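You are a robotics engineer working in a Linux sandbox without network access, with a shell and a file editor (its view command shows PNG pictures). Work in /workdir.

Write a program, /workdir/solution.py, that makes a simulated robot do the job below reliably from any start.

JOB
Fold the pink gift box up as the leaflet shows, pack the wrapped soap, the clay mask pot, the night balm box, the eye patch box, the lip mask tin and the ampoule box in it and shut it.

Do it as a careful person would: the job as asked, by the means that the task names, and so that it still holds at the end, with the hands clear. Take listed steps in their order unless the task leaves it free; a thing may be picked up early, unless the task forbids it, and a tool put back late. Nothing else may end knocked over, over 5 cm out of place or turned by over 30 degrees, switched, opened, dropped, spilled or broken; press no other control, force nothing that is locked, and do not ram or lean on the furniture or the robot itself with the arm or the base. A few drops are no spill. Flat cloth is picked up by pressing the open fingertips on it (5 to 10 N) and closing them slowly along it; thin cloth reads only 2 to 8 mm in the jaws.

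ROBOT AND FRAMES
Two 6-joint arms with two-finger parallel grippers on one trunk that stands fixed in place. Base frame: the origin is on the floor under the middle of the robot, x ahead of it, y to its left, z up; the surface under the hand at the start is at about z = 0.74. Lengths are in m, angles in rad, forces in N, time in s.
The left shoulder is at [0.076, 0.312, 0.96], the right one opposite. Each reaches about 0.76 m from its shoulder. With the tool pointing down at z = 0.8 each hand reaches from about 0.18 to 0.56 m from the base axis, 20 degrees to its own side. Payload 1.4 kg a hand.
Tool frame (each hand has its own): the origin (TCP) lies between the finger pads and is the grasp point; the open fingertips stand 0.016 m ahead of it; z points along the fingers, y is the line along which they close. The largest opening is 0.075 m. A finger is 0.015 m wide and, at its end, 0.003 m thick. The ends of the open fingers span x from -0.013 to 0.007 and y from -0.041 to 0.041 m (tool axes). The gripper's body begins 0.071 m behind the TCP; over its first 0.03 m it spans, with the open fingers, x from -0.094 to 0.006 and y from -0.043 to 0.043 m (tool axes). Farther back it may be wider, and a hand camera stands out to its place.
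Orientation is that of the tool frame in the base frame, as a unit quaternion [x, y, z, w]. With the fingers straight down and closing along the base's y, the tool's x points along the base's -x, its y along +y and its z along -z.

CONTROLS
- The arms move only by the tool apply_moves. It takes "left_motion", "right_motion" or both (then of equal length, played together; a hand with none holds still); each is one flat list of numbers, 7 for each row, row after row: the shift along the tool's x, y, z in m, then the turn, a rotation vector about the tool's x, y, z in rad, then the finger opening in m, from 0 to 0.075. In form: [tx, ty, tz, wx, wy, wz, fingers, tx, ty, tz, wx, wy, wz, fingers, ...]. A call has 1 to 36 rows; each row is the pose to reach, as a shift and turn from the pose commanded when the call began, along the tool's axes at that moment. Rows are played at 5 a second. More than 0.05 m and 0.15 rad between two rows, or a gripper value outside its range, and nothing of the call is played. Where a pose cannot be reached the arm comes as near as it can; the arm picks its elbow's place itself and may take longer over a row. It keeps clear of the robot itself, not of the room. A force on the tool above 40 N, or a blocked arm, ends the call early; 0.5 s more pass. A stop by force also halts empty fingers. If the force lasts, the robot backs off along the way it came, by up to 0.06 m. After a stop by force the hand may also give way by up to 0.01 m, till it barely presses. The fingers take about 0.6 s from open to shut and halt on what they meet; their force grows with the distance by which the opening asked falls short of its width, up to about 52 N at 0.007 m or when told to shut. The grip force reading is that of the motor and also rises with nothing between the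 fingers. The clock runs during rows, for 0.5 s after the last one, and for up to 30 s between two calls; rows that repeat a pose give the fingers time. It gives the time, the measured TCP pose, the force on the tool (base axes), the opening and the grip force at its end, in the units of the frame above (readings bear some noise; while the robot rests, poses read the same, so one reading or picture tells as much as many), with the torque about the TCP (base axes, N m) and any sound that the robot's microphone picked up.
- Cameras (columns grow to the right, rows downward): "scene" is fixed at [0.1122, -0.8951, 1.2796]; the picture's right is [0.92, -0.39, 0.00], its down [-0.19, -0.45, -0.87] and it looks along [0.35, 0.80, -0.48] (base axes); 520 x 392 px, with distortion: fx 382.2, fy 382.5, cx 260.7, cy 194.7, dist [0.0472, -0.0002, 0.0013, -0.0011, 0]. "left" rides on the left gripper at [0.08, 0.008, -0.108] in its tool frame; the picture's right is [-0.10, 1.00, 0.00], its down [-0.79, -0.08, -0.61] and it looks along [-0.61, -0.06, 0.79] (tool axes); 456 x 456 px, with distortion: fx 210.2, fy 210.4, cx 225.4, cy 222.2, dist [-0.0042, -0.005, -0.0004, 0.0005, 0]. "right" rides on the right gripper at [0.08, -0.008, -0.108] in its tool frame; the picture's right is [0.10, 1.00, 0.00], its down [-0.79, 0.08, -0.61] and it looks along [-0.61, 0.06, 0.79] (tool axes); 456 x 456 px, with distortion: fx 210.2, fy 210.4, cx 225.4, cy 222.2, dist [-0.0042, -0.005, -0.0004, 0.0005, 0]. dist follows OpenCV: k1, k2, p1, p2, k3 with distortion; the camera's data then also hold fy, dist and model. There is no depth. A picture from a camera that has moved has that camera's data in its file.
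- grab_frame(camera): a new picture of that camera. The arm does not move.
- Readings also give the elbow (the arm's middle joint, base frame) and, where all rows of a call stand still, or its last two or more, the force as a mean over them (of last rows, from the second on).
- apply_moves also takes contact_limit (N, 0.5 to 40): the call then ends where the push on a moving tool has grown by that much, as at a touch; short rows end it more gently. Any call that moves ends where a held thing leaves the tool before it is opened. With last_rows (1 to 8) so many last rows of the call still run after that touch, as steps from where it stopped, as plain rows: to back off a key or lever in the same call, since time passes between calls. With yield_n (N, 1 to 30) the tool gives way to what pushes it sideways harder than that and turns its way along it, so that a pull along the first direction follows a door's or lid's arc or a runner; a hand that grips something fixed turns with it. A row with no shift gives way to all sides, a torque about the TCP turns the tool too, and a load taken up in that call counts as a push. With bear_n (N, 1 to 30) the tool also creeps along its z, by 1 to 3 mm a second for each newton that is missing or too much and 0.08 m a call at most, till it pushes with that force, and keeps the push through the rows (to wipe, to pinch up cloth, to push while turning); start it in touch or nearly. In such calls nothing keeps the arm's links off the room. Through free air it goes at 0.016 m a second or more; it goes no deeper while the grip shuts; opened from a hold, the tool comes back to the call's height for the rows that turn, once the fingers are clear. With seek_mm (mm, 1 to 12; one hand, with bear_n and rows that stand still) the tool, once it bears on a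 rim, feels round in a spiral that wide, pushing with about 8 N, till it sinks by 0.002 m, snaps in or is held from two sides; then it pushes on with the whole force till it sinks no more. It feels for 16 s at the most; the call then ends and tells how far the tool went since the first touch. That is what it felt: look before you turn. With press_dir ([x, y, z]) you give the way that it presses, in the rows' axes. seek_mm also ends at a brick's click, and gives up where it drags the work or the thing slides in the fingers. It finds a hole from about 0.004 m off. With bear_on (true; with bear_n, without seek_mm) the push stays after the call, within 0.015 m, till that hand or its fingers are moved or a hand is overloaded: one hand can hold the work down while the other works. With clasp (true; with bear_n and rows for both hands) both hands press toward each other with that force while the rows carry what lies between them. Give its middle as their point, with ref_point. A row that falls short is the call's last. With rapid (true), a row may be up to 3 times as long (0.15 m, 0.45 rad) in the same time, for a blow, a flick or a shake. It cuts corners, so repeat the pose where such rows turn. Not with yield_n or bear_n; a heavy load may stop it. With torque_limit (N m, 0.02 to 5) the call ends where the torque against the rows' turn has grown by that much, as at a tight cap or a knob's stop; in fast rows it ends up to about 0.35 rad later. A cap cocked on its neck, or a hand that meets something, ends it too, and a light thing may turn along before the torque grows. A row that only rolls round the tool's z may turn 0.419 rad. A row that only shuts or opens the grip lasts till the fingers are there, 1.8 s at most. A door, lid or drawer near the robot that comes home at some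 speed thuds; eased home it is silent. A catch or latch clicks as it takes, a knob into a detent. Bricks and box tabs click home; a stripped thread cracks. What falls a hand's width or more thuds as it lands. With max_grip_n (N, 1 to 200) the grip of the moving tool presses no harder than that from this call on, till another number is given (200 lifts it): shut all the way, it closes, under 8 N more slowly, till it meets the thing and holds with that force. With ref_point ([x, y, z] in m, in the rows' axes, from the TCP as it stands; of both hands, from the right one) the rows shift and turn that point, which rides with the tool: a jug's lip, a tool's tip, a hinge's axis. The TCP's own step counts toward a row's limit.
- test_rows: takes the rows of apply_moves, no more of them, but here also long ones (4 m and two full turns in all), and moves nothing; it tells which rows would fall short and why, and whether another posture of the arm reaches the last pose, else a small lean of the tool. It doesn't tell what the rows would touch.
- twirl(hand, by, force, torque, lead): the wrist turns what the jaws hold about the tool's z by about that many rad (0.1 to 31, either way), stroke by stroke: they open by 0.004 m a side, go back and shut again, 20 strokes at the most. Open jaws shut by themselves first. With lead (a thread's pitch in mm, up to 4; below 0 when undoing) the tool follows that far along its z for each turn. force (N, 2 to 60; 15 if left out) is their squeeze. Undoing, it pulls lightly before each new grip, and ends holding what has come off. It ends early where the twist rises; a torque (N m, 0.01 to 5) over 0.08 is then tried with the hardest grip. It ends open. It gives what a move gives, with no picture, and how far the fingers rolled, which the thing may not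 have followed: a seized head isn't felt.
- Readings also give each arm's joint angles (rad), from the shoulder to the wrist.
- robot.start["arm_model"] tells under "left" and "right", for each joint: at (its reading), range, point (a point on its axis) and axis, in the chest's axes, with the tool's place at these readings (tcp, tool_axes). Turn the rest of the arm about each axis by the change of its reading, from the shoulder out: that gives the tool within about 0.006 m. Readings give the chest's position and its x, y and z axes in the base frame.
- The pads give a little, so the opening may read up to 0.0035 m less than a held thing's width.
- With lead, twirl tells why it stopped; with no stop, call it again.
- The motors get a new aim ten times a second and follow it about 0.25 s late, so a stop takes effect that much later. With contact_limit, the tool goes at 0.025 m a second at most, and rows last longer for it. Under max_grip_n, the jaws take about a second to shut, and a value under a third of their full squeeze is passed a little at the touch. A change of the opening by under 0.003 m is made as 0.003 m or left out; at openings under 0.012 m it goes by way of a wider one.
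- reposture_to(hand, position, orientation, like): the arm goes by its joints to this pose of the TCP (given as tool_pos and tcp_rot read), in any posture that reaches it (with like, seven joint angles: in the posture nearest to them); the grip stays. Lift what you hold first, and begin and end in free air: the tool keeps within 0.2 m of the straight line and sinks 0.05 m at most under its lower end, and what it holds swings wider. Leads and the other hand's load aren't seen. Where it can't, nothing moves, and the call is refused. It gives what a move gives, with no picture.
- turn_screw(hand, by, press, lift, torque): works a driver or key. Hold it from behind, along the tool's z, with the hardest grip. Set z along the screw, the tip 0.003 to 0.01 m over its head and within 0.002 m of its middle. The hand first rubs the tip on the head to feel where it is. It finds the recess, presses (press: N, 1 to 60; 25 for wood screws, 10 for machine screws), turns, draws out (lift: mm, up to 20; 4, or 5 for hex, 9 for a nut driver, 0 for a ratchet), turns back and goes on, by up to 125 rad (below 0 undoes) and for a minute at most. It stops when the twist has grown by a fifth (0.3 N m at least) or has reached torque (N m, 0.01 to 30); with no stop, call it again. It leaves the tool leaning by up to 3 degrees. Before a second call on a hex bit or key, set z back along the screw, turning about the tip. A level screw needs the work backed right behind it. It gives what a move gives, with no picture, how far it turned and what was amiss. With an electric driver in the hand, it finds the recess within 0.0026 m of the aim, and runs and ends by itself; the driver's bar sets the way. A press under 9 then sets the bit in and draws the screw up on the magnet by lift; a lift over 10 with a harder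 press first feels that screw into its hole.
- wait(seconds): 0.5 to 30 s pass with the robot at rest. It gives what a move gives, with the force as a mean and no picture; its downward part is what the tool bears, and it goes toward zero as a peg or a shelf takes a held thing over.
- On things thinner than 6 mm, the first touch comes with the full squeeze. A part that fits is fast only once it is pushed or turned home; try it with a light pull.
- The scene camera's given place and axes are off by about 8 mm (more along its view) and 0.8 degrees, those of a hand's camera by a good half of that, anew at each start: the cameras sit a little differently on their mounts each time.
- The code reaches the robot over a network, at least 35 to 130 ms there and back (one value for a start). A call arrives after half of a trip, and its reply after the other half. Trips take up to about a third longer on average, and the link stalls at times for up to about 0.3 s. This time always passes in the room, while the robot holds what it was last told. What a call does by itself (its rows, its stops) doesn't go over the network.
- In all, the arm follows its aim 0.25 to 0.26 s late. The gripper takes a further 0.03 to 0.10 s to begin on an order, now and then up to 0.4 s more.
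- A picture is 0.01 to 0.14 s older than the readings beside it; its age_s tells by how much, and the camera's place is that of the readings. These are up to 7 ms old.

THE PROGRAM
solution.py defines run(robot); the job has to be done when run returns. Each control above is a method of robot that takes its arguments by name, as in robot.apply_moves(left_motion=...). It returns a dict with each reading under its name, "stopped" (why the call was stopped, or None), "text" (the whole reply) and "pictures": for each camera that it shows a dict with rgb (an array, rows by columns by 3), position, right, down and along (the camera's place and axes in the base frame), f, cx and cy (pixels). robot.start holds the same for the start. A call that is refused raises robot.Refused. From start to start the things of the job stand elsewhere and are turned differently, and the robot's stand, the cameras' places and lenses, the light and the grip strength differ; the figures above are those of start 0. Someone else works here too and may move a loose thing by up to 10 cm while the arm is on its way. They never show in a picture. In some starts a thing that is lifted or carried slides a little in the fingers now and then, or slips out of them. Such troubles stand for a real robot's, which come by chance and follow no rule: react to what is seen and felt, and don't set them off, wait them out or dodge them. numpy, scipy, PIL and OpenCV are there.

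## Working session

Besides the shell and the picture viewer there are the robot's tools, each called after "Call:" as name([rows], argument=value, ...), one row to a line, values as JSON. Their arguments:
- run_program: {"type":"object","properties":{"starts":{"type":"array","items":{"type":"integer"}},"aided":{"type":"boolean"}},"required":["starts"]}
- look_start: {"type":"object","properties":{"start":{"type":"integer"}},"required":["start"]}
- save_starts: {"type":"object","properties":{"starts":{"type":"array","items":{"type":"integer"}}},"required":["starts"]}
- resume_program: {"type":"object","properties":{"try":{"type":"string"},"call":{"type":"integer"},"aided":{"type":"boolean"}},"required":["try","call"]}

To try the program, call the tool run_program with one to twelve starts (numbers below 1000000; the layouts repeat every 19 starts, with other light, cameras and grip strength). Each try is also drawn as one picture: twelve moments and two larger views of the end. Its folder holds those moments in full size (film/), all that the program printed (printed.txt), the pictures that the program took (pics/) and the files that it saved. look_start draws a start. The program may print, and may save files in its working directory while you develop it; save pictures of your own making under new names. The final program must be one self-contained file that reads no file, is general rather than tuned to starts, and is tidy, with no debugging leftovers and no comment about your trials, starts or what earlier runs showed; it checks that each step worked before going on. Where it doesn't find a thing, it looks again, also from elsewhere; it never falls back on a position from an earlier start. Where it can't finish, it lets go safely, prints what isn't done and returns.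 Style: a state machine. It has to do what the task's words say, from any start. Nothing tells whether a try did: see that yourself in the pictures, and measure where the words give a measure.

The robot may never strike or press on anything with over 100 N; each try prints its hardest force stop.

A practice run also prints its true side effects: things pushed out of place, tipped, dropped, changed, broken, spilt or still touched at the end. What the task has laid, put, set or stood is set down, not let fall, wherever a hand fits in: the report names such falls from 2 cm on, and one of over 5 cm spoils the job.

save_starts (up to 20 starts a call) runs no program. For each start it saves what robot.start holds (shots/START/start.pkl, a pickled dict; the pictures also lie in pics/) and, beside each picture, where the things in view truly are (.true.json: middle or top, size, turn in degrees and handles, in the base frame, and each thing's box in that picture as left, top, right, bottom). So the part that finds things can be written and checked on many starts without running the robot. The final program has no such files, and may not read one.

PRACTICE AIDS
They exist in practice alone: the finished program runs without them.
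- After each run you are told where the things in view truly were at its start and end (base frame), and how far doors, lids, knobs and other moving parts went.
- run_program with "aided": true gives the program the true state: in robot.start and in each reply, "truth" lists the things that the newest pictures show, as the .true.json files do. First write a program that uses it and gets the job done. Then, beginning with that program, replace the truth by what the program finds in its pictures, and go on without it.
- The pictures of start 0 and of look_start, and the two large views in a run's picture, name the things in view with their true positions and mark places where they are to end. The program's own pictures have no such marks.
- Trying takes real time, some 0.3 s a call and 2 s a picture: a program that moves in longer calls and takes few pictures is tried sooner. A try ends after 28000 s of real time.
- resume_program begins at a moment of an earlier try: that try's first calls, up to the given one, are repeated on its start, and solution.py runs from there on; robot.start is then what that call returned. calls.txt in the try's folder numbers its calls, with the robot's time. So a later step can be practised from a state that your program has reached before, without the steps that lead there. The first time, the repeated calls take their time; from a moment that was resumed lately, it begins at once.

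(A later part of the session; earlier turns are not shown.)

```bash
cd /workdir; cat dev/p6_rig.py dev/p5_room.py
```

```text
# ---------------------------------------------------------------- looking and making room

SPOTS = (("lid", -0.2), ("floor", -0.04), ("floor", 0.04), ("front", 0.1), ("inner", 0.165))
TIPS = ((0, 0), (18, 0), (34, 0), (-20, 0), (0, 18), (0, -18), (0, 34), (0, -34), (25, 25), (25, -25))
GAZE = np.array([0.024, 0.0, 0.156])    # middle of what a hand's camera sees best, tool frame


def heading(degrees):
    return np.array([math.cos(math.radians(degrees)), math.sin(math.radians(degrees)), 0.0])


def upright(degrees, tip_forward=0.0, tip_aside=0.0):
    """Fingers down with the camera side towards a heading, or tipped away from the camera,
    or to its side."""
    return axes(-UP, heading(degrees)) @ rot_exp(np.radians([tip_aside, -tip_forward, 0.0]))


def places(x, y, yaw):
    """Motions on the table, as an array of poses."""
    x, y, yaw = np.broadcast_arrays(x, y, yaw)
    T = np.tile(np.eye(4), x.shape + (1, 1))
    T[..., 0, 0], T[..., 0, 1], T[..., 0, 3] = np.cos(yaw), -np.sin(yaw), x
    T[..., 1, 0], T[..., 1, 1], T[..., 1, 3] = np.sin(yaw), np.cos(yaw), y
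    return T


class Way:
    """A way of doing a step: the arm, its farthest poses for the box at the origin, what speaks
    against it, and whatever else the step needs."""
    elbow = 0.0                         # how far the elbow has to be bent at the first pose
    point = None                        # where it presses the box on the table
    own = beside = slice(None)          # the poses of its own and of the other arm that meet

    def __init__(self, arm, poses, cost=0.0, **details):
        self.arm, self.poses, self.cost = arm, np.array(poses), cost
        self.__dict__.update(details)

    def reached(self, T, spare):
        """For each of some places of the box, whether the arm reaches all of the poses."""
        good = self.arm.kin.solve(T @ self.poses[0])[:, 2] > self.elbow + 8 * spare
        if self.point is not None:
            good &= self.arm.rig.room.bears(T, [self.point], 0.02 + self.width / 2)
        for target in self.poses:
            good[good] = self.arm.reaches(T[good] @ target, spare)
        return good

    def price(self, T):
        return self.cost + 0.3 * self.arm.effort(T @ self.poses[0])


class Rig:
    """The robot with its newest reading, and what it knows of the box and the table."""

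    def __init__(self, robot):
        self.robot, self.reading, self.heard = robot, dict(robot.start), ""
        self.estimate, self.room = Estimate(), None
        self.unseen = None                  # the arm and the stroke whose outcome isn't seen yet
        self.tries, self.dice = collections.Counter(), np.random.default_rng(0)
        self.arms = {hand: Arm(self, hand) for hand in HANDS}
        self.left, self.right = self.arms.values()

    def call(self, name, **arguments):
        reply = getattr(self.robot, name)(**arguments)
        self.reading, self.heard = self.reading | reply, self.heard + (reply.get("heard") or "")
        return reply

    def picture(self, camera):
        return self.call("grab_frame", camera=camera)["pictures"][camera]

    @property
    def box(self):
        return self.estimate.box

    @property
    def place(self):
        """Motion from the box at the origin to where it stands."""
        return places(*self.estimate.mean[:3])

    @property
    def model(self):
        """The box as it is folded now, at the origin."""
        return self.box.moved(0, 0, 0)

    def view(self, camera):
        picture = self.picture(camera)
        view = View(picture) if camera == "scene" else self.arms[camera].view(picture)
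        view.correct(view.gain @ self.estimate.mean[ERRORS[camera]])
        for hand in set(HANDS) - {camera}:
            self.arms[hand].hide(view)
        return view

    def face(self, arm, point, avoid=None):
        """Bring a hand's camera over a point, or as near to that as it gets."""
        inward = unit((arm.kin.base - point) * [1, 1, 0])
        ways = [(degrees, tip, back) for degrees in range(0, 360, 15) for tip in (0, 15, 30)
                for back in (0, 0.05, 0.1, 0.15, -0.05)]
        poses = np.array([tool_at(point + back * inward, upright(degrees, tip), GAZE)
                          for degrees, tip, back in ways])
        cost = arm.effort(poses) + [0.02 * tip + 20 * abs(back) for _, tip, back in ways]
        if avoid is not None:
            cost += 5 * np.maximum(poses[:, :3, 0] @ avoid[:3, 0], 0)
        self.reach(arm, poses[np.argmin(cost + 100 * ~arm.reaches(poses))])

    def look(self, arm, at=(0.0, 0.0), groups=()):
        """Look at the box from over a point of it, and from elsewhere if that doesn't do."""
        self.estimate.loosen(0.01, *CREASES)
        if abs(arm.other.goal[1, 3] - self.box.y) < 0.3:
            self.park(arm.other)
        for attempt in range(4):
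            self.face(arm, carry(self.box.frame(), [*at, 0.0]), arm.goal if attempt else None)
            views = [self.view(arm.hand), self.view("scene")]
            if attempt > 1:
                self.estimate.find(views[1])
            if self.estimate.update_widely(views, groups, 0.53 - 0.02 * attempt):
                return
            self.estimate.disturb(0.02)
        raise Trouble("the box isn't seen as expected")

    def glance(self, arm, groups=()):
        """From where a hand is about to work, make sure of where the box stands."""
        before = self.place
        self.estimate.disturb(0.004)
        seen = self.estimate.update([self.view(arm.hand), self.view("scene")], groups, 0.43)
        shift, angle = apart(before, self.place)
        if not seen or shift > 0.02 or angle > 0.15:
            raise Trouble("the box isn't where it was")

    def review(self):
        """See what the last stroke has done."""
        if self.unseen:
            arm, stroke = self.unseen
            self.estimate.disturb(0.008)
            self.estimate.loosen(0.07, *[name for name in CREASES if any(
                self.estimate.angle(crease) > 5 for crease in lineage(name)[:-1])])
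            self.look(arm, stroke.watched, stroke.outcomes)
            self.unseen = None

    def holds(self, spots=SPOTS, later=(), width=0.0):
        """The ways to press on the box with the fingertips, where it lies on the table, clear
        of its panels as they are now and as they will be folded later."""
        model, found = self.model, []
        rims, frames = np.vstack([model.folded(f).rims() for f in ({}, *later)]), model.frames()
        tips = [tip for tip in TIPS if not (width and tip[1])]
        for (name, v), u in itertools.product(spots, (0.0, -0.05, 0.05)):
            if carry(frames[name], [u, v, 0.0])[2] > TABLE + 0.006:
                continue
            point = np.array([u, v, TABLE + CARD])
            for degrees, tip in itertools.product(range(0, 360, 20), tips):
                T = tool_at(point, upright(degrees, *tip))
                if not touches([shifted(T, k * UP) for k in (0, 0.02, 0.04)], width, rims, 0.009):
                    asked = shifted(T, -0.04 * T[:3, 2] * [1, 1, 0])    # as the wrist gives way
                    found += [Way(arm, [T, shifted(T, 0.08 * UP), asked], point=point, width=width,
                                  cost=0.06 * math.hypot(*tip) + 10 * abs(u), own=slice(0, 3, 2))
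                              for arm in self.arms.values()]
        return found

    def team(self, ways, helps, T, spare, limit):
        """For a place of the box, the best of some ways of doing a step and the best of each group
        of ways for the other hand to help, if less than a limit speaks against the whole."""
        best, helpers = None, {}
        for way in sorted(ways, key=lambda way: way.cost):
            price, team, other = way.price(T), [way], way.arm.other
            for n, group in enumerate(helps):
                if price >= limit:
                    break
                if (other, n) not in helpers:
                    poses = T @ np.array([each.poses for each in group])
                    good = (np.array([each.arm is other for each in group])
                            & (self.room.at(self.room.inside, poses[:, 0, :3, 3]) > 0.025 + spare))
                    good[good] = other.reaches(poses[good], spare).all(1)
                    helpers[other, n] = ([*itertools.compress(group, good)],
                                         other.kin.balls(poses[good, group[0].own]))
                group, balls = helpers[other, n]
                if not group:
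                    price = np.inf
                    break
                gaps = arms_apart(way.arm.kin.balls(T @ way.poses[group[0].beside]), balls)
                costs = np.where(gaps > 0.006 + spare / 2, 250 * np.maximum(0.03 - gaps, 0)
                                 + [each.cost for each in group], np.inf)
                price, team = price + costs.min(), team + [group[int(np.argmin(costs))]]
            if price < limit:
                limit, best = price, team
        return limit, best

    def choose(self, ways, helps, footing, goals, fares, spare, limit=np.inf):
        """Of some places of the box, in the order of what it costs to get there, the best one for
        a step: what speaks against it, the place, and the ways to work there."""
        T, best = places(*goals.T), (limit, None, None)
        able = (np.array([way.reached(T, spare) for way in ways]) & self.room.bears(T, footing, spare)
                & (self.room.leeway(self.model, T) > 0.008 + spare))
        found = 0
        for k in np.flatnonzero(able.any(0))[:400]:
            if fares[k] + 2 > best[0] or found > 60:
                break
            price, team = self.team([*itertools.compress(ways, able[:, k])], helps, T[k], spare,
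                                    best[0] - fares[k])
            best = (price + fares[k], goals[k], team) if team else best
            found += best[0] < np.inf
        return best

    def station(self, ways, helps=(), footing=(), unrest=0.0):
        """See to it that the box stands where one of some ways of doing a step is in reach,
        together with one way of each group of helps, and with the points of footing over the
        table; unrest speaks against its present place. It gives the best ways, or None."""
        for _ in range(5 if ways and all(helps) else 0):
            now = self.estimate.mean[:3].copy()
            price, _, team = min((self.choose(ways, helps, footing, now[None], [unrest + fare], spare)
                                  for spare, fare in ((0.008, 0), (0.0, 3))), key=lambda best: best[0])
            for spare, step in ((0.016, 0.03), (0.008, 0.02), (0.003, 0.013)):
                shifts = np.array(np.meshgrid(*[step * scale * np.arange(-count, count + 1) for
                                                scale, count in ((1, 9), (1.5, 8), (8, 5))]))
                shifts = shifts.reshape(3, -1).T
                fares = 3 + 15 * np.linalg.norm(shifts * [1, 1, 0.2], axis=1)
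                order = np.argsort(fares)[1:]
                order = order[fares[order] + 2 < price]
                order = order[self.room.passable(self.model, now, shifts[order])]
                goal = self.choose(ways, helps, footing, now + shifts[order], fares[order], spare,
                                   price)[1]
                if goal is not None:
                    break
            if goal is None:
                return team
            self.slide(goal)
            unrest = 0.0
        return None

    def fly(self, arm, T, width=OPEN, height=0.1):
        """Bring a hand to a pose in free air, as high as it takes to pass over the box."""
        rims = self.box.rims()
        for height in np.arange(height, 0.24, 0.04):
            since, over = arm.lifted(arm.goal, height), arm.lifted(T, height)
            if not touches(arm.route(over, since)[1:-1] or [over], OPEN, rims, 0.015):
                break
        arm.rise(height)
        arm.travel(over, width)
        if over is not T:
            arm.move(T)

    def park(self, arm):
        """Bring a hand to where it waits, and the other one too if that is in its way."""
        if arm.free_to(arm.berth):
            self.fly(arm, arm.berth)
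        else:
            self.withdraw()

    def withdraw(self):
        """Bring both hands to where they wait, from wherever they are."""
        for arm in [self.left, self.right] * 8:
            if apart(arm.goal, arm.berth)[0] > 0.001:
                with contextlib.suppress(Halt):
                    if carry(arm.goal, TIP)[2] > TABLE + 0.08 and arm.free_to(arm.berth):
                        self.fly(arm, arm.berth)
                        continue
                with contextlib.suppress(Halt):
                    arm.back_out()

    def clear_for(self, arm, poses):
        """Take the other hand out of the way of one that is to go to some poses."""
        over = [arm.lifted(T, 0.1) for T in (arm.goal, poses[0])]
        if arm.gap(over + arm.route(poses[0]) + list(poses)) < 0.025:
            self.park(arm.other)

    def reach(self, arm, T, width=OPEN):
        """Bring a hand to a pose over the box."""
        self.clear_for(arm, [T])
        self.fly(arm, T, width, 0.07)

    def join(self, arm, T, width):
        """Bring a hand to a pose over the box, round the other one, which holds the box."""
        arm.rise(0.1)
        enough = min(0.015, arm.gap([T]) - 0.002, arm.gap([arm.goal]) - 0.002)
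        away = unit((arm.kin.base - arm.other.kin.base) + (T - arm.other.goal)[:3, 3] * [3, 3, 0])
        shifts = [far * turn(UP, angle) @ away + up * UP for far in (0.06, 0.12, 0.18)
                  for up in (0.02, 0.08) for angle in (0.0, 0.8, -0.8)]
        detours = [[]] + [[shifted(T, way)] for way in shifts] + [
            [shifted(arm.goal, way), shifted(T, way)] for way in shifts] + [[arm.berth]]
        for stops in detours:
            legs = zip([*stops, T], [arm.goal, *stops])
            if all(arm.reaches(end) and arm.gap(arm.route(end, since)) > enough
                   for end, since in legs):
                break
        for stop in (*stops, T):
            arm.travel(stop, width)

    def pin(self, hold, force=12.0):
        """Press the box on the table, or take it by a side."""
        arm, (T, over) = hold.arm, self.place @ hold.poses[:2]
        if hold.point is None:
            self.reach(arm, over, 0.04)
            arm.move(T, step=0.02, hold=1)
            arm.settle(0.003)
            arm.move(width=0, hold=2, max_grip_n=20)
        else:
            self.reach(arm, over, hold.width)
            arm.bear(T, carry(self.place, hold.point), force)
            if T[2, 2] < -0.99:
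                arm.feel(TIP, TABLE + CARD)

    def unpin(self, hold):
        if hold.point is None:
            hold.arm.move(width=0.04, hold=1, max_grip_n=200)
        else:
            hold.arm.lift_off()
        over = shifted(hold.arm.goal, 0.065 * UP)
        if hold.arm.gap([over]) > 0.008:
            hold.arm.move(over)
        else:
            self.withdraw()

    def let_go(self):
        """After a mishap, open both hands a little and bring them back to where they wait."""
        for arm in self.arms.values():
            arm.goal, arm.trim, arm.laden = arm.tool(), np.zeros(3), False
            with contextlib.suppress(Halt):
                arm.move(width=min(arm.get("gripper_width") + 0.02, OPEN), hold=2, max_grip_n=200)
        self.withdraw()

    def handles(self, later=()):
        """The ways to take the box by a side that stands, clear of its other panels as they are
        now and as they will be folded later."""
        model, found = self.model, []
        for name in ("near", "far"):
            angle = math.degrees(model.folds[name])
            own = [panel for panel in PANELS if name in lineage(panel)]
            rims = np.vstack([model.folded(folds).rims(*own) for folds in ({}, *later)])
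            for side, pitch, along in itertools.product(
                    (1, -1) if angle > 70 else (), (0, 18, -18, 35, -35), (0.0, 0.025, -0.025)):
                crease = Crease(model, name, along)
                T = tool_at(crease.at(crease.length - 0.02, angle), crease.grip(angle, side, pitch))
                poses = [T, shifted(T, 0.07 * UP)]
                if (not touches(poses, 0.04, rims, 0.009)
                        and along * (T[:3, 0] @ crease.axis) > -0.001):
                    found += [Way(arm, poses, 0.03 * abs(pitch) + 10 * abs(along))
                              for arm in self.arms.values()]
        return found

    def slide(self, goal):
        """Move the box on the table, as far towards a goal as one hand gets."""
        now = self.estimate.mean[:3].copy()
        stops = np.linspace(now, goal, int(np.linalg.norm((goal - now) * [1, 1, 0.2]) / 0.012) + 2)
        path, handles = places(*stops.T), self.handles()
        ways = handles or self.holds([("floor", 0.0), ("lid", -0.17)], width=OPEN)
        counts = [np.cumprod(way.reached(path, 0.0)).sum() for way in ways]
        count, way = max(zip(counts, ways), key=lambda item: (item[0], -item[1].price(path[0])),
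                         default=(0, None))
        if count < 2:
            raise Trouble("the box is out of reach")
        self.clear_for(way.arm, path[[0, count // 2, count - 1]] @ way.poses[1])
        (self.haul if handles else self.drag)(way, path[:count])
        self.estimate.mean[:3] = stops[count - 1]
        self.estimate.disturb(0.015)
        self.look(way.arm)

    def haul(self, handle, path):
        """Move the box by a side."""
        self.pin(handle)
        handle.arm.move(*path @ shifted(handle.poses[0], 0.002 * UP), hold=1)
        handle.arm.settle(0.003)
        self.unpin(handle)

    def drag(self, hold, path):
        """Move the box with the open fingertips pressed on it."""
        arm, point, T = hold.arm, hold.point, hold.poses[0]
        self.pin(hold, 13.0)
        way = carry(path[-1], point) - carry(path[0], point)
        friction = -4 * way / (np.linalg.norm(way) + 0.01)
        for part in np.array_split(path, len(path) // 8 + 1):
            arm.move(*[arm.pressing(P @ T, carry(P, point), 13 * UP + friction) for P in part])
            arm.keep(part[-1] @ T, 13)
        for _ in range(3):
            if apart(path[-1] @ T, arm.tool())[0] > 0.006:
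                arm.move(hold=1)
                arm.keep(path[-1] @ T, 13)
        arm.lift_off()


# ---------------------------------------------------------------- the table

CELL = 0.005
PAPER = np.array([-0.08, 0.22])         # tint of the leaflet against that of the table
GRID = np.stack(np.meshgrid(np.arange(0.0, 1.0, CELL), np.arange(-1.0, 0.7, CELL), [TABLE],
                            indexing="ij"), -1)[:, :, 0]


def cells(points):
    return ((np.asarray(points)[..., :2] - GRID[0, 0, :2]) / CELL).round().astype(np.int32)


def opened(mask, size):
    return cv2.morphologyEx(mask.astype(np.uint8), cv2.MORPH_OPEN, np.ones((size, size), np.uint8))


def closed(mask, size):
    return cv2.morphologyEx(mask.astype(np.uint8), cv2.MORPH_CLOSE, np.ones((size, size), np.uint8))


def largest(mask):
    """The largest connected part of a mask."""
    count, labels, stats, _ = cv2.connectedComponentsWithStats(mask.astype(np.uint8))
    return labels == (1 + np.argmax(stats[1:, cv2.CC_STAT_AREA]) if count > 1 else -1)


def hull(mask):
    filled = np.zeros(mask.shape, np.uint8)
    if mask.any():
        cv2.fillConvexPoly(filled, cv2.convexHull(cv2.findNonZero(mask.astype(np.uint8))), 1)
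    return filled > 0


def distances(mask):
    """For each cell of the table's map, how far it is from the nearest cell outside a mask."""
    return cv2.distanceTransform(mask.astype(np.uint8), cv2.DIST_L2, 5) * CELL


class Room:
    """A map of where the table bears the box, and of what is in its way."""

    def __init__(self, view, box):
        """From a picture of the whole table, whose colour is that round the box."""
        pixels, card = view.project(GRID), np.zeros(GRID.shape[:2], np.uint8)
        for polygon in np.split(cells(box.corners())[:, ::-1], CORNER_SPLITS):
            cv2.fillConvexPoly(card, polygon, 1)
        tint, light = view.read(view.tint, pixels), view.read(view.light, pixels)
        off = distances(card == 0)
        ring = (off > 0.015) & (off < 0.1) & (light > 2) & (GRID[..., 0] > box.x - 0.05)
        odd = np.linalg.norm(tint - np.median(tint[ring], 0), axis=-1)
        dark = np.median(light[ring]) - light
        wood = opened((odd < 0.08) & (dark < 0.6), 5)
        labels = cv2.connectedComponents(wood | (off < 0.025))[1]
        wood &= labels == labels[tuple(cells([box.x, box.y]))]
        self.inside = distances(hull(wood)) - CELL
        things = opened((odd > 0.15) & (off > 0.015) & (self.inside > 0.02), 3)
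        self.clear = distances((closed(things, 9) == 0) & (GRID[..., 0] > SLAB - 0.055))
        paper = np.linalg.norm(tint - np.median(tint[ring], 0) - PAPER, axis=-1) < 0.13
        paper = hull(largest(closed(opened(paper & (dark < 0.5) & (self.inside > 0), 2), 3)))
        foot = np.where(paper, GRID[..., 0], np.inf).min(0)
        self.leaflet = distances(~paper | (foot > foot.min() + 0.07))

    @staticmethod
    def at(field, points):
        """The value of a map under each of some points."""
        where = np.clip(cells(points), 0, np.array(field.shape) - 1)
        return field[where[..., 0], where[..., 1]]

    def least(self, field, T, points):
        """The least value of a map under some points, for each of some motions."""
        where = T[:, :2, :3] @ np.asarray(points).T + T[:, :2, 3:]
        return self.at(field, where.swapaxes(1, 2)).min(1)

    def spares(self, points):
        """Whether the middles of a hand's parts keep clear of the leaflet, which leans back."""
        return self.at(self.leaflet, points) + 0.3 * np.minimum(points[..., 2] - TABLE, 0.1) > 0.06

    def bears(self, T, points, spare):
        return self.least(self.inside, T, points) > spare if len(points) else True

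    def spots(self):
        """Points of the table where a small thing may be put down."""
        return GRID[::4, ::4][(np.minimum(self.inside, self.clear - 0.015) > 0.045)[::4, ::4]]

    def leeway(self, model, T):
        """How far the box stays from other things, for each of some places of it."""
        corners = model.corners()
        return self.least(self.clear, T, np.vstack([corners, (corners + np.roll(corners, 1, 0)) / 2]))

    def passable(self, model, now, shifts):
        """Which shifts of x, y and yaw keep the box on the table and clear of other things."""
        good = np.ones(len(shifts), bool)
        for measure, least in ((lambda T: self.least(self.inside, T, [[0, 0, 0], [0, -0.1, 0]]), 0.05),
                               (lambda T: self.leeway(model, T), 0.014)):
            least = min(least, measure(places(*now)[None])[0])
            for t in (1.0, 0.66, 0.33):
                good[good] = measure(places(*(now + t * shifts[good]).T)) >= least
        return good
```

```bash
cd /workdir; cat dev/x_dev.py; cat dev/lib.py; cat /tmp/dryp.py
```

```text
# ---- development harness
import pickle, os, copy, time, io, inspect, traceback
np.set_printoptions(linewidth=220,suppress=True,precision=3)
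INRUN='runs' in os.getcwd()
LOG=open('log.txt','w') if INRUN else None
NAMES={'right side':'near','left side':'far','front wall':'front','wall top':'top','inner wall':'inner','back wall':'back','lid':'lid','lid flap':'flap','right lid wing':'near wing','left lid wing':'far wing','right front ear':'near front ear','left front ear':'far front ear','right back ear':'near back ear','left back ear':'far back ear'}
ITEMS=['wrapped soap','clay mask pot','night balm box','eye patch box','lip mask tin','ampoule box']
CHEAT=False; RESUME=None; UNTIL=None; MAXT=3000; MAXFAIL=4
class D:
    n=0; log={}; T={}; fresh=[]; tag=''; prints=0; fails=0
class Enough(BaseException): pass
def say(*a): print(f'#{D.n}',*a,file=LOG,flush=True)
def print(*a,**k):
    import builtins
    if 'file' not in k and INRUN: 
        say('PRINT',*a); D.prints+=1; import sys; e=sys.exc_info()[1]
        if e is not None and not isinstance(e,Trouble): say('CRASH',traceback.format_exc())
    else: builtins.print(*a,**k)
_call=Rig.call
def _note(rig,r):
    if r.get('truth'): D.fresh=[t['name'].replace('pink gift box ','') for t in r['truth']]
    for t in r.get('truth') or []: D.T[t['name'].replace('pink gift box ','')]=t
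    D.log[D.n]=dict(last={k:v for k,v in rig.reading.items() if k not in('pictures','truth','arm_model')},T=dict(D.T),fresh=list(D.fresh),pics=dict(r.get('pictures') or {}),tag=D.tag,aim={h:a.aim for h,a in rig.arms.items()},mem={'tag':D.tag})
def _logged(rig,name,**kw):
    if rig.reading['time']>MAXT: raise Enough('time')
    r=_call(rig,name,**kw); D.n+=1; _note(rig,r)
    if name not in('grab_frame','test_rows'):
        f=inspect.currentframe().f_back; who=[]
        while f and len(who)<2:
            if f.f_code.co_name not in('move','call','main','run','<module>','<genexpr>','_perform') and not (f.f_code.co_name=='play' and isinstance(f.f_locals.get('self'),Arm)): who.append(f.f_code.co_name)
            f=f.f_back
        for h in HANDS:
            if h+'_motion' in kw: st(rig.arms[h],'  '+'<'.join(who))
    if name=='apply_moves' and 'out of reach' in r['text']: say('SHORT',[x for x in r['text'].split('\n') if 'out of reach' in x][0][55:])
    if r.get('stopped'): say('STOP',r['stopped'][:110])
    if r.get('heard'): say('SOUND',r['heard'])
    return r
Rig.call=_logged
def truebox():
    b=D.T['pink gift box']; return Box(b['centre'][0],b['centre'][1],np.radians((b['yaw']+360)%360-180),{v:np.radians(D.T[k]['now']) for k,v in NAMES.items() if k in D.T})
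def short(n): return ''.join(w[0] if i or ' ' in n else w for i,w in enumerate(n.split()))
def truth():
    if 'pink gift box' not in D.T: return ''
    b=D.T['pink gift box']
    return f"[{b['centre'][0]*1000:.0f} {b['centre'][1]*1000:.0f} {(b['centre'][2]-0.741)*1000:.0f} y{(b['yaw']+360)%360-180:.0f} t{b['tilt']}] "+' '.join(f"{short(v)}={D.T[k]['now']:.0f}" for k,v in NAMES.items() if k in D.fresh and abs(D.T[k]['now'])>0.7)
def st(arm,tag=''):
    T=arm.tool(); say(tag,arm.hand[0],'tip',((carry(T,TIP)-[0,0,TABLE])*1000).round().astype(int),'err',((carry(T,TIP)-carry(arm.goal,TIP))*1000).round().astype(int),f"w {arm.get('gripper_width')*1000:.1f} g {arm.get('grip_force'):.0f} F",np.round(arm.get('force')).astype(int),truth())
class _P(pickle.Pickler):
    def persistent_id(s,o): return o.__name__ if isinstance(o,type) and globals().get(o.__name__) is o and o.__module__==__name__ else None
class _U(pickle.Unpickler):
    def persistent_load(s,i): return globals()[i]
def Pick(o):
    f=io.BytesIO(); _P(f).dump(o); return f.getvalue()
def Unpick(b): return _U(io.BytesIO(b)).load()
def snap(job):
    rig=job.rig; robot=rig.robot; keep=rig.reading; rig.robot=None
    rig.reading={k:v for k,v in keep.items() if k not in('pictures','truth')}
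    D.log[D.n]['state']=Pick(job); rig.robot=robot; rig.reading=keep
_turn=Job.take_turn
def _take_turn(job):
    if UNTIL and job.waiting[0][1]==UNTIL: raise Enough('until')
    snap(job); D.tag=job.waiting[0][1]; say('TURN',D.tag,job.turns,f"t={job.rig.reading['time']:.0f}"); before=D.prints; _turn(job)
    D.fails=D.fails+1 if D.prints>before else 0
    if D.fails>=MAXFAIL: raise Enough('troubles')
Job.take_turn=_take_turn
_perform0=perform
def _perform(rig,plan,kinds,*a,**k):
    def told(box,*kind):
        s=plan(box,*kind)
        if box.x!=0: say('STROKE',type(s).__name__,[n for n in PANELS if s.outcomes and n in s.outcomes[0][0]],kind)
        return s
    t=time.time(); ok=_perform0(rig,told,kinds,*a,**k)
    if not ok: say('NOROOM',f'{time.time()-t:.0f}s')
    return ok
perform=_perform
_slide=Rig.slide
def _logged_slide(rig,goal):
    say('SLIDE','by %.0f %.0f %.0f'%tuple((goal-rig.estimate.mean[:3])*[1000,1000,57.3]),'haul' if rig.handles() else 'drag'); _slide(rig,goal)
Rig.slide=_logged_slide
def main(job): job.run()
def run(robot):
    if robot.start.get('time',9)>1:
        L=pickle.load(open('/workdir/states/%s.pkl'%os.getcwd().split('_')[-1],'rb')); D.n=max(L); e=L[D.n]; D.T=dict(e['T']); D.fresh=e['fresh']
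        D.log=L; job=Unpick(e['state']); job.rig.robot=robot; job.rig.left.laden=job.rig.right.laden=False; job.waiting=list(Job.STATES[-len(job.waiting):])
    else:
        job=Job(robot); _note(job.rig,robot.start); D.log[0]['start']={k:v for k,v in robot.start.items() if k!='pictures'}
    try: main(job)
    except (Trouble,Enough) as e: say('END',repr(e))
    except Exception: say('CRASH',traceback.format_exc())
    finally: say('FIN',f"t={job.rig.reading['time']:.0f}",truth()); pickle.dump(D.log,open('log.pkl','wb'))
_update=Estimate.update
def _logged_update(E,views,groups=(),least=0.52):
    before=Pick((E,[(v.camera,v.given,v.pivot,v.gain,np.packbits(v.free>0)) for v in views],list(groups))); t=time.time()
    mean0,cov0=E.mean.copy(),E.cov.copy()
    ok=_update(E,views,groups,least); D.log[D.n].setdefault('updates',[]).append(before); o=''
    if 'pink gift box' in D.T:
        b=truebox(); c=carry(E.box.frame(),[0,0.002,0]); o=f"err {np.array([(c[0]-b.x)*1000,(c[1]-b.y)*1000,np.degrees(E.mean[2]-b.yaw)]).round(1)} "
        o+=' '.join(f"{short(v)} {E.angle(v):.0f}/{D.T[k]['now']:.0f}{'' if k in D.fresh else '?'}" if k in D.T else f"{short(v)} {E.angle(v):.0f}/-" for k,v in NAMES.items() if abs(E.angle(v))>2.5 or abs(D.T.get(k,{}).get('now',0))>2.5)
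    else: o=' '.join(f"{short(v)} {E.angle(v):.0f}" for v in NAMES.values() if abs(E.angle(v))>2.5)
    bad=False
    if 'pink gift box' in D.T and D.n>0:
        wrong=[v for k,v in NAMES.items() if k in D.fresh and v not in('top','inner') and abs(E.angle(v)-D.T[k]['now'])>10]
        bad=not ok or wrong or np.hypot(c[0]-b.x,c[1]-b.y)>0.013 or ('inner wall' in D.fresh and abs(E.angle('top')+E.angle('inner')-np.degrees(b.folds['top']+b.folds['inner']))>14)
    say('GLANCE' if inspect.currentframe().f_back.f_code.co_name=='glance' else 'LOOK','BAD' if bad else 'good',ok,f'{E.agreement:.2f} at {E.mean[0]:.3f} {E.mean[1]:.3f} {np.degrees(E.mean[2]):.0f}',o,f'{time.time()-t:.1f}s')
    if bad and CHEAT:
        E.mean,E.cov=mean0,cov0
        c=carry(b.frame(),[0,-0.002,0]); E.place(Box(c[0],c[1],b.yaw),0.003)
        for k,v in NAMES.items():
            if k in D.fresh: E.assume(v,np.radians(D.T[k]['now']),0.03)
        return True
    return ok
Estimate.update=_logged_update
def tv(*names):
    inv={v:k for k,v in NAMES.items()}
    return ' '.join(f"{short(n)}={D.T[inv[n]]['now']:.1f}{'' if inv[n] in D.fresh else '?'}" for n in names if inv[n] in D.T)
def local(arm):
    return (carry(inverse(truebox().frame()),carry(arm.tool(),TIP))*1000+[0,2,0]).round().astype(int)
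def item_err(it):
    t=D.T.get(it.name)
    if t is None: return ''
    T=it.place; dy=(math.degrees(math.atan2(T[1,0],T[0,0]))-t['yaw']+it.period/2)%it.period-it.period/2
    return f"{it.name[:3]} {(T[0,3]-t['centre'][0])*1000:.0f},{(T[1,3]-t['centre'][1])*1000:.0f}"+('' if it.is_round else f",{dy:.0f}")+('' if it.name in D.fresh else '?')
def item_true(it):
    t=D.T.get(it.name)
    if t is None or 'pink gift box' not in D.T: return ''
    c=carry(inverse(truebox().frame()),t['centre'])*1000+[0,2,0]
    return f"{it.name[:3]} true uvz {c.round().astype(int)} yaw {(t['yaw']-D.T['pink gift box']['yaw'])%180:.0f} tilt {t['tilt']}"
_notice=Item.notice
def _logged_notice(it,view,sought):
    ok=_notice(it,view,sought)
    if ok: D.seen.append(item_err(it) or it.name[:3])
    return ok
Item.notice=_logged_notice
_behold=Packer.behold
def _logged_behold(P,arm,item,sought=None):
    D.seen=[]; before=[(i.place,i.lost) for i in P.items]; ok=_behold(P,arm,item,sought)
    D.log[D.n]['behold']=(arm.hand,before,D.lastview.pose,np.packbits(D.lastview.free>0))
    say('SEE',inspect.currentframe().f_back.f_code.co_name,item.name[:3],ok,'|',' | '.join(D.seen),'||',item_true(item)); return ok
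Packer.behold=_logged_behold
_view=Rig.view
def _logged_view(rig,camera):
    D.lastview=_view(rig,camera); return D.lastview
Rig.view=_logged_view
_fetch=Packer.fetch
def _logged_fetch(P,item,grip,put):
    say('FETCH',item.name,grip.arm.hand,grip.kind[1:],f'w{grip.width*1000:.0f}','seat %.0f %.0f %.0f'%tuple((put.seat[:3,3]-[0,0,FLOOR])*1000) if put.seat is not None else 'spot %.2f %.2f'%tuple(put.spot[:2,3]),f'{put.cost:.1f}')
    return _fetch(P,item,grip,put)
Packer.fetch=_logged_fetch
import pickle,json,glob,os,sys,time
for f in sorted(glob.glob('/workdir/dev/p[1-9]*_*.py')): exec(compile(open(f).read(),f,'exec'))
np.set_printoptions(linewidth=200,suppress=True,precision=3)
def load(run): return pickle.load(open(f'/workdir/runs/{run}/log.pkl','rb'))
def meas(l,h): return pose(Rotation.from_quat(l[h+'_tcp_rot']).as_matrix(),l[h+'_tool_pos'])
NAMES={'right side':'near','left side':'far','front wall':'front','wall top':'top','inner wall':'inner','back wall':'back','lid':'lid','lid flap':'flap','right lid wing':'near wing','left lid wing':'far wing','right front ear':'near front ear','left front ear':'far front ear','right back ear':'near back ear','left back ear':'far back ear'}
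def truebox(T):
    b=T['pink gift box']; return Box(b['centre'][0],b['centre'][1],np.radians((b['yaw']+360)%360-180),{v:np.radians(T[k]['now']) for k,v in NAMES.items() if k in T})
def draw(view,box,scale=2,reach=3,gamma=0.6):
    im=cv2.resize((255*(view.rgb[...,::-1]/255.)**gamma).astype(np.uint8),None,fx=scale,fy=scale,interpolation=cv2.INTER_CUBIC)
    e=Edges(view,box); m,s=e.match(reach)
    for p,o,l,k in zip(e.pixels,e.outline,e.line,s):
        cv2.circle(im,tuple(int(v) for v in ((p+0.5)*scale-0.5).round()),1,((0,255,0) if o else (255,0,0) if l else (255,255,0)) if k>0.2 else (0,0,255),-1)
    return im
def sheet(ims,cols,out='/workdir/v/a.png'):
    H=max(i.shape[0] for i in ims);W=max(i.shape[1] for i in ims)
    ims=[cv2.copyMakeBorder(i,0,H-i.shape[0],0,W-i.shape[1],0) for i in ims]
    while len(ims)%cols: ims.append(np.zeros_like(ims[0]))
    cv2.imwrite(out,np.vstack([np.hstack(ims[r:r+cols]) for r in range(0,len(ims),cols)]))
def truth(k):
    T={}
    for f in glob.glob(f'/workdir/shots/{k}/pics/*.true.json'):
        d=json.load(open(f)); d=d if isinstance(d,list) else d.get('things',d)
        for t in d: T[t['name'].replace('pink gift box ','')]=t
    return T
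def start(k): return pickle.load(open(f'/workdir/shots/{k}/start.pkl','rb'))
class R_: pass
def mkrig(s):
    r=R_(); r.start=s; return Rig(r)
import io
class _U(pickle.Unpickler):
    def persistent_load(s,i): return globals()[i]
def Unpick(b): return _U(io.BytesIO(b)).load()
def replay(L,n,k=0):
    """estimate before, views and groups of the look that ended at call n"""
    E,vs,groups=Unpick(L[n]['updates'][k]); views=[]
    for i,(cam,given,pivot,gain,free) in enumerate(vs):
        m=max(j for j in L if j<=n and cam in L[j]['pics'])
        v=View(L[m]['pics'][cam],cam); v.pose=v.given=given; v.pivot,v.gain,v.free=pivot,gain,(np.unpackbits(free)[:v.free.size].reshape(v.free.shape) if free.ndim==1 else free).astype(np.float32); views.append(v)
    return E,views,groups
def looks(L): return [n for n in L if 'updates' in L[n]]
def snapshot(run,n): return Unpick(load(run)[n]['state'])
def experiment():
    s=open('/tmp/e.py').read(); exec(s,globals())
def rig_at(L,n,E=None):
    r=R_(); r.start=L[0]['start']; rig=Rig(r); rig.reading=L[n]['last']
    if E: rig.estimate=E
    return rig
def box_err(E,T):
    b=truebox(T); c=carry(E.box.frame(),[0,0.002,0]); return np.array([(c[0]-b.x)*1000,(c[1]-b.y)*1000,np.degrees(E.mean[2]-b.yaw)])
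exec(open('/workdir/dev/lib.py').read())
PREP=pickle.load(open('/tmp/prep.pkl','rb'))
def dry(k,at=None):
    r=R_(); r.start=start(k); job=Job(r); rig=job.rig; E=rig.estimate; out=[]; t0=time.time(); P=job.packer; TT=truth(k)
    pic,T,b=PREP[k]; v=View(pic); v.pose=T; E.place(Box(*b),0.001); rig.room=Room(v,rig.box)
    def slide(goal): out.append('>%.0f,%.0f,%.0f'%(goal[0]*100,goal[1]*100,np.degrees(goal[2]))); E.mean[:3]=goal
    rig.slide=slide
    for n in CREASES: E.mean[SLOT[n]]=np.radians({'back':40,'lid':5,'flap':45}.get(n,88))
    for it in P.items:
        t=TT[it.name]; it.place=pose(turn(UP,math.radians(t['yaw'])),[*t['centre'][:2],FLOOR])
    def fetch(item,grip,put):
        out.append(f"{item.name[:3]}{grip.arm.hand[0]}{grip.kind[1]}"+('' if put.seat is not None else '@%.0f,%.0f'%tuple(put.spot[:2,3]*100))+(f'({put.cost:.0f})' if put.seat is not None else ''))
        if put.seat is None: item.place=put.spot
        else: item.place,item.packed=rig.place@put.seat,True
    P.fetch=fetch
    try:
        for _ in range(25):
            if P.step(): break
    except Trouble as e: out.append('TROUBLE '+str(e))
    print(k,'%.0f,%.0f,%.0f'%(b[0]*100,b[1]*100,np.degrees(b[2])),' '.join(out),'%.0fs'%(time.time()-t0),flush=True)
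for k in eval(sys.argv[1]): dry(k)
```

```bash
cd /workdir; ls runs | tail -14; grep -n -E "PLAN|TROUBLE|can't|LAY|STATE|FETCH|fetch" runs/078_start26/printed.txt | cut -c1-190 | tail -70
```

```text
077_start8
077_start9
078_start21
078_start22
078_start23
078_start26
078_start27
078_start30
078_start31
078_start33
078_start34
078_start35
078_start36
078_start37
```

```bash
cd /workdir; grep -E "TURN pack|PRINT|FETCH|SLIDE" runs/078_start26/log.txt | cut -c1-120 | awk '/TURN pack 0/{p=1} p' | head -90; grep -n -E "TURN sides|SLIDE|NOROOM|PRINT|STROKE|LOOK" runs/078_start21/log.txt | head -24 | cut -c1-150
```

```text
#733 TURN pack 0 t=1180
#739 TURN pack 1 t=1194
#745 TURN pack 2 t=1206
#751 TURN pack 3 t=1220
#751 FETCH lip mask tin right (0, 0) w42 seat 0 32 0 1.6
#770 TURN pack 4 t=1259
#770 FETCH eye patch box left (10, 0) w44 spot 0.30 -0.06 0.0
#788 TURN pack 5 t=1290
#788 FETCH eye patch box left (10, 0) w44 spot 0.30 -0.06 0.0
#804 TURN pack 6 t=1310
#804 FETCH eye patch box left (10, 0) w44 spot 0.30 -0.06 0.0
#821 TURN pack 7 t=1331
#821 FETCH eye patch box left (10, 0) w44 spot 0.30 -0.06 0.0
#837 TURN pack 8 t=1351
#837 FETCH eye patch box left (10, 0) w44 spot 0.30 -0.06 0.0
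#854 TURN pack 9 t=1372
#854 FETCH eye patch box left (10, 0) w44 spot 0.30 -0.06 0.0
#871 TURN pack 10 t=1393
#871 FETCH eye patch box left (10, 0) w44 spot 0.30 -0.06 0.0
#886 TURN pack 11 t=1412
#886 FETCH eye patch box left (10, 0) w44 spot 0.30 -0.06 0.0
#903 TURN pack 12 t=1433
#903 FETCH eye patch box left (10, 0) w44 spot 0.30 -0.06 0.0
#920 TURN pack 13 t=1454
#920 FETCH eye patch box right (10, 90) w56 seat 54 -30 0 6.9
#940 TURN pack 14 t=1490
#940 FETCH clay mask pot left (20, 0) w46 seat -56 32 0 4.0
#960 TURN pack 15 t=1519
#960 SLIDE by -30 0 -14 haul
#972 TURN pack 16 t=1538
#972 FETCH wrapped soap left (0, 0) w42 seat -56 -30 0 1.0
#984 TURN pack 17 t=1559
#984 FETCH wrapped soap left (0, 0) w42 seat -56 -30 0 1.9
#987 TURN pack 18 t=1562
#987 FETCH wrapped soap left (0, 0) w42 seat -56 -30 0 2.6
#1005 TURN pack 19 t=1587
#1005 FETCH night balm box right (43, 0) w46 spot 0.54 -0.18 0.0
#1014 PRINT pack the goods: the right hand was stopped: out of reach
#1024 TURN pack 20 t=1617
#1031 TURN pack 21 t=1627
#1031 FETCH night balm box right (43, 0) w46 spot 0.54 -0.18 0.0
#1049 TURN pack 22 t=1660
#1049 FETCH night balm box right (20, 0) w46 seat 56 32 0 4.5
#1052 TURN pack 23 t=1664
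#1052 FETCH night balm box right (20, 0) w46 seat 56 38 0 5.5
#1071 TURN pack 24 t=1691
#1071 PRINT pack the goods: the ampoule box can't be brought to the box
#1077 TURN pack 25 t=1700
#1084 TURN pack 26 t=1712
#1084 PRINT pack the goods: the ampoule box can't be brought to the box
#1088 TURN pack 27 t=1722
#1095 TURN pack 28 t=1734
#1095 PRINT pack the goods: the ampoule box can't be brought to the box
#1098 TURN pack 29 t=1743
#1105 TURN pack 30 t=1756
#1105 PRINT pack the goods: the ampoule box can't be brought to the box
#1109 TURN pack 31 t=1766
#1116 TURN pack 32 t=1778
#1116 PRINT pack the goods: the ampoule box can't be brought to the box
#1120 TURN pack 33 t=1787
#1127 TURN pack 34 t=1800
#1127 PRINT pack the goods: the ampoule box can't be brought to the box
#1131 TURN pack 35 t=1809
#1138 TURN pack 36 t=1822
#1138 PRINT pack the goods: the ampoule box can't be brought to the box
#1142 TURN pack 37 t=1831
#1149 TURN pack 38 t=1844
#1149 PRINT pack the goods: the ampoule box can't be brought to the box
#1153 TURN pack 39 t=1853
#1160 TURN pack 40 t=1866
#1160 FETCH ampoule box left (20, 90) w60 spot 0.43 0.05 0.0
#1177 TURN pack 41 t=1890
#1177 SLIDE by -60 0 14 haul
#1190 TURN pack 42 t=1912
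#1190 FETCH ampoule box right (10, 0) w34 seat 0 -30 0 8.6
#1210 TURN pack 43 t=1944
#1210 SLIDE by -30 0 14 haul
#1262 PRINT The box is packed and shut.
2:#3 LOOK good True 0.79 at 0.382 -0.137 -29 err [-2.4  0.2  0.4]  0.1s
4:#6 LOOK good True 0.80 at 0.386 -0.135 -29 err [1.6 1.9 0.4]  0.3s
7:#10 LOOK good True 0.73 at 0.386 -0.133 -29 err [2.4 3.3 0.3]  0.3s
8:#10 TURN sides 0 t=10
9:#10 SLIDE by 60 -45 28 drag
26:#28 LOOK good True 0.88 at 0.453 -0.177 -11 err [2.2 4.9 0.1]  0.2s
27:#28 SLIDE by -30 0 14 drag
42:#44 LOOK good True 0.85 at 0.437 -0.180 -10 err [1.3 4.7 0.2]  0.2s
43:#44 SLIDE by 0 0 14 drag
59:#61 LOOK good True 0.86 at 0.437 -0.181 -10 err [0.8 4.2 0.2]  0.2s
60:#61 SLIDE by 0 0 14 drag
74:#76 LOOK good True 0.86 at 0.438 -0.182 -10 err [1.3 3.3 0.2]  0.2s
75:#76 SLIDE by 0 0 14 drag
90:#92 LOOK good True 0.86 at 0.438 -0.183 -9 err [ 0.7  4.5 -0.4]  0.2s
91:#92 NOROOM 128s
92:#92 PRINT raise the sides: there is no room for the next stroke
96:#95 TURN sides 1 t=111
98:#98 LOOK good True 0.90 at 0.438 -0.183 -10 err [ 0.6  4.4 -0.5]  0.2s
99:#98 SLIDE by 0 0 14 drag
112:#112 LOOK good True 0.84 at 0.460 -0.180 -6 err [ 0.9  3.7 -0.5]  0.2s
113:#112 SLIDE by -30 0 14 drag
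127:#127 LOOK good True 0.86 at 0.444 -0.183 -4 err [-0.1  5.3 -0.3]  0.2s
128:#127 STROKE Claw ['near'] (1, 8, 40, 1.15)
131:#130 STROKE Claw ['near'] (1, 8, 40, 1.15)
```

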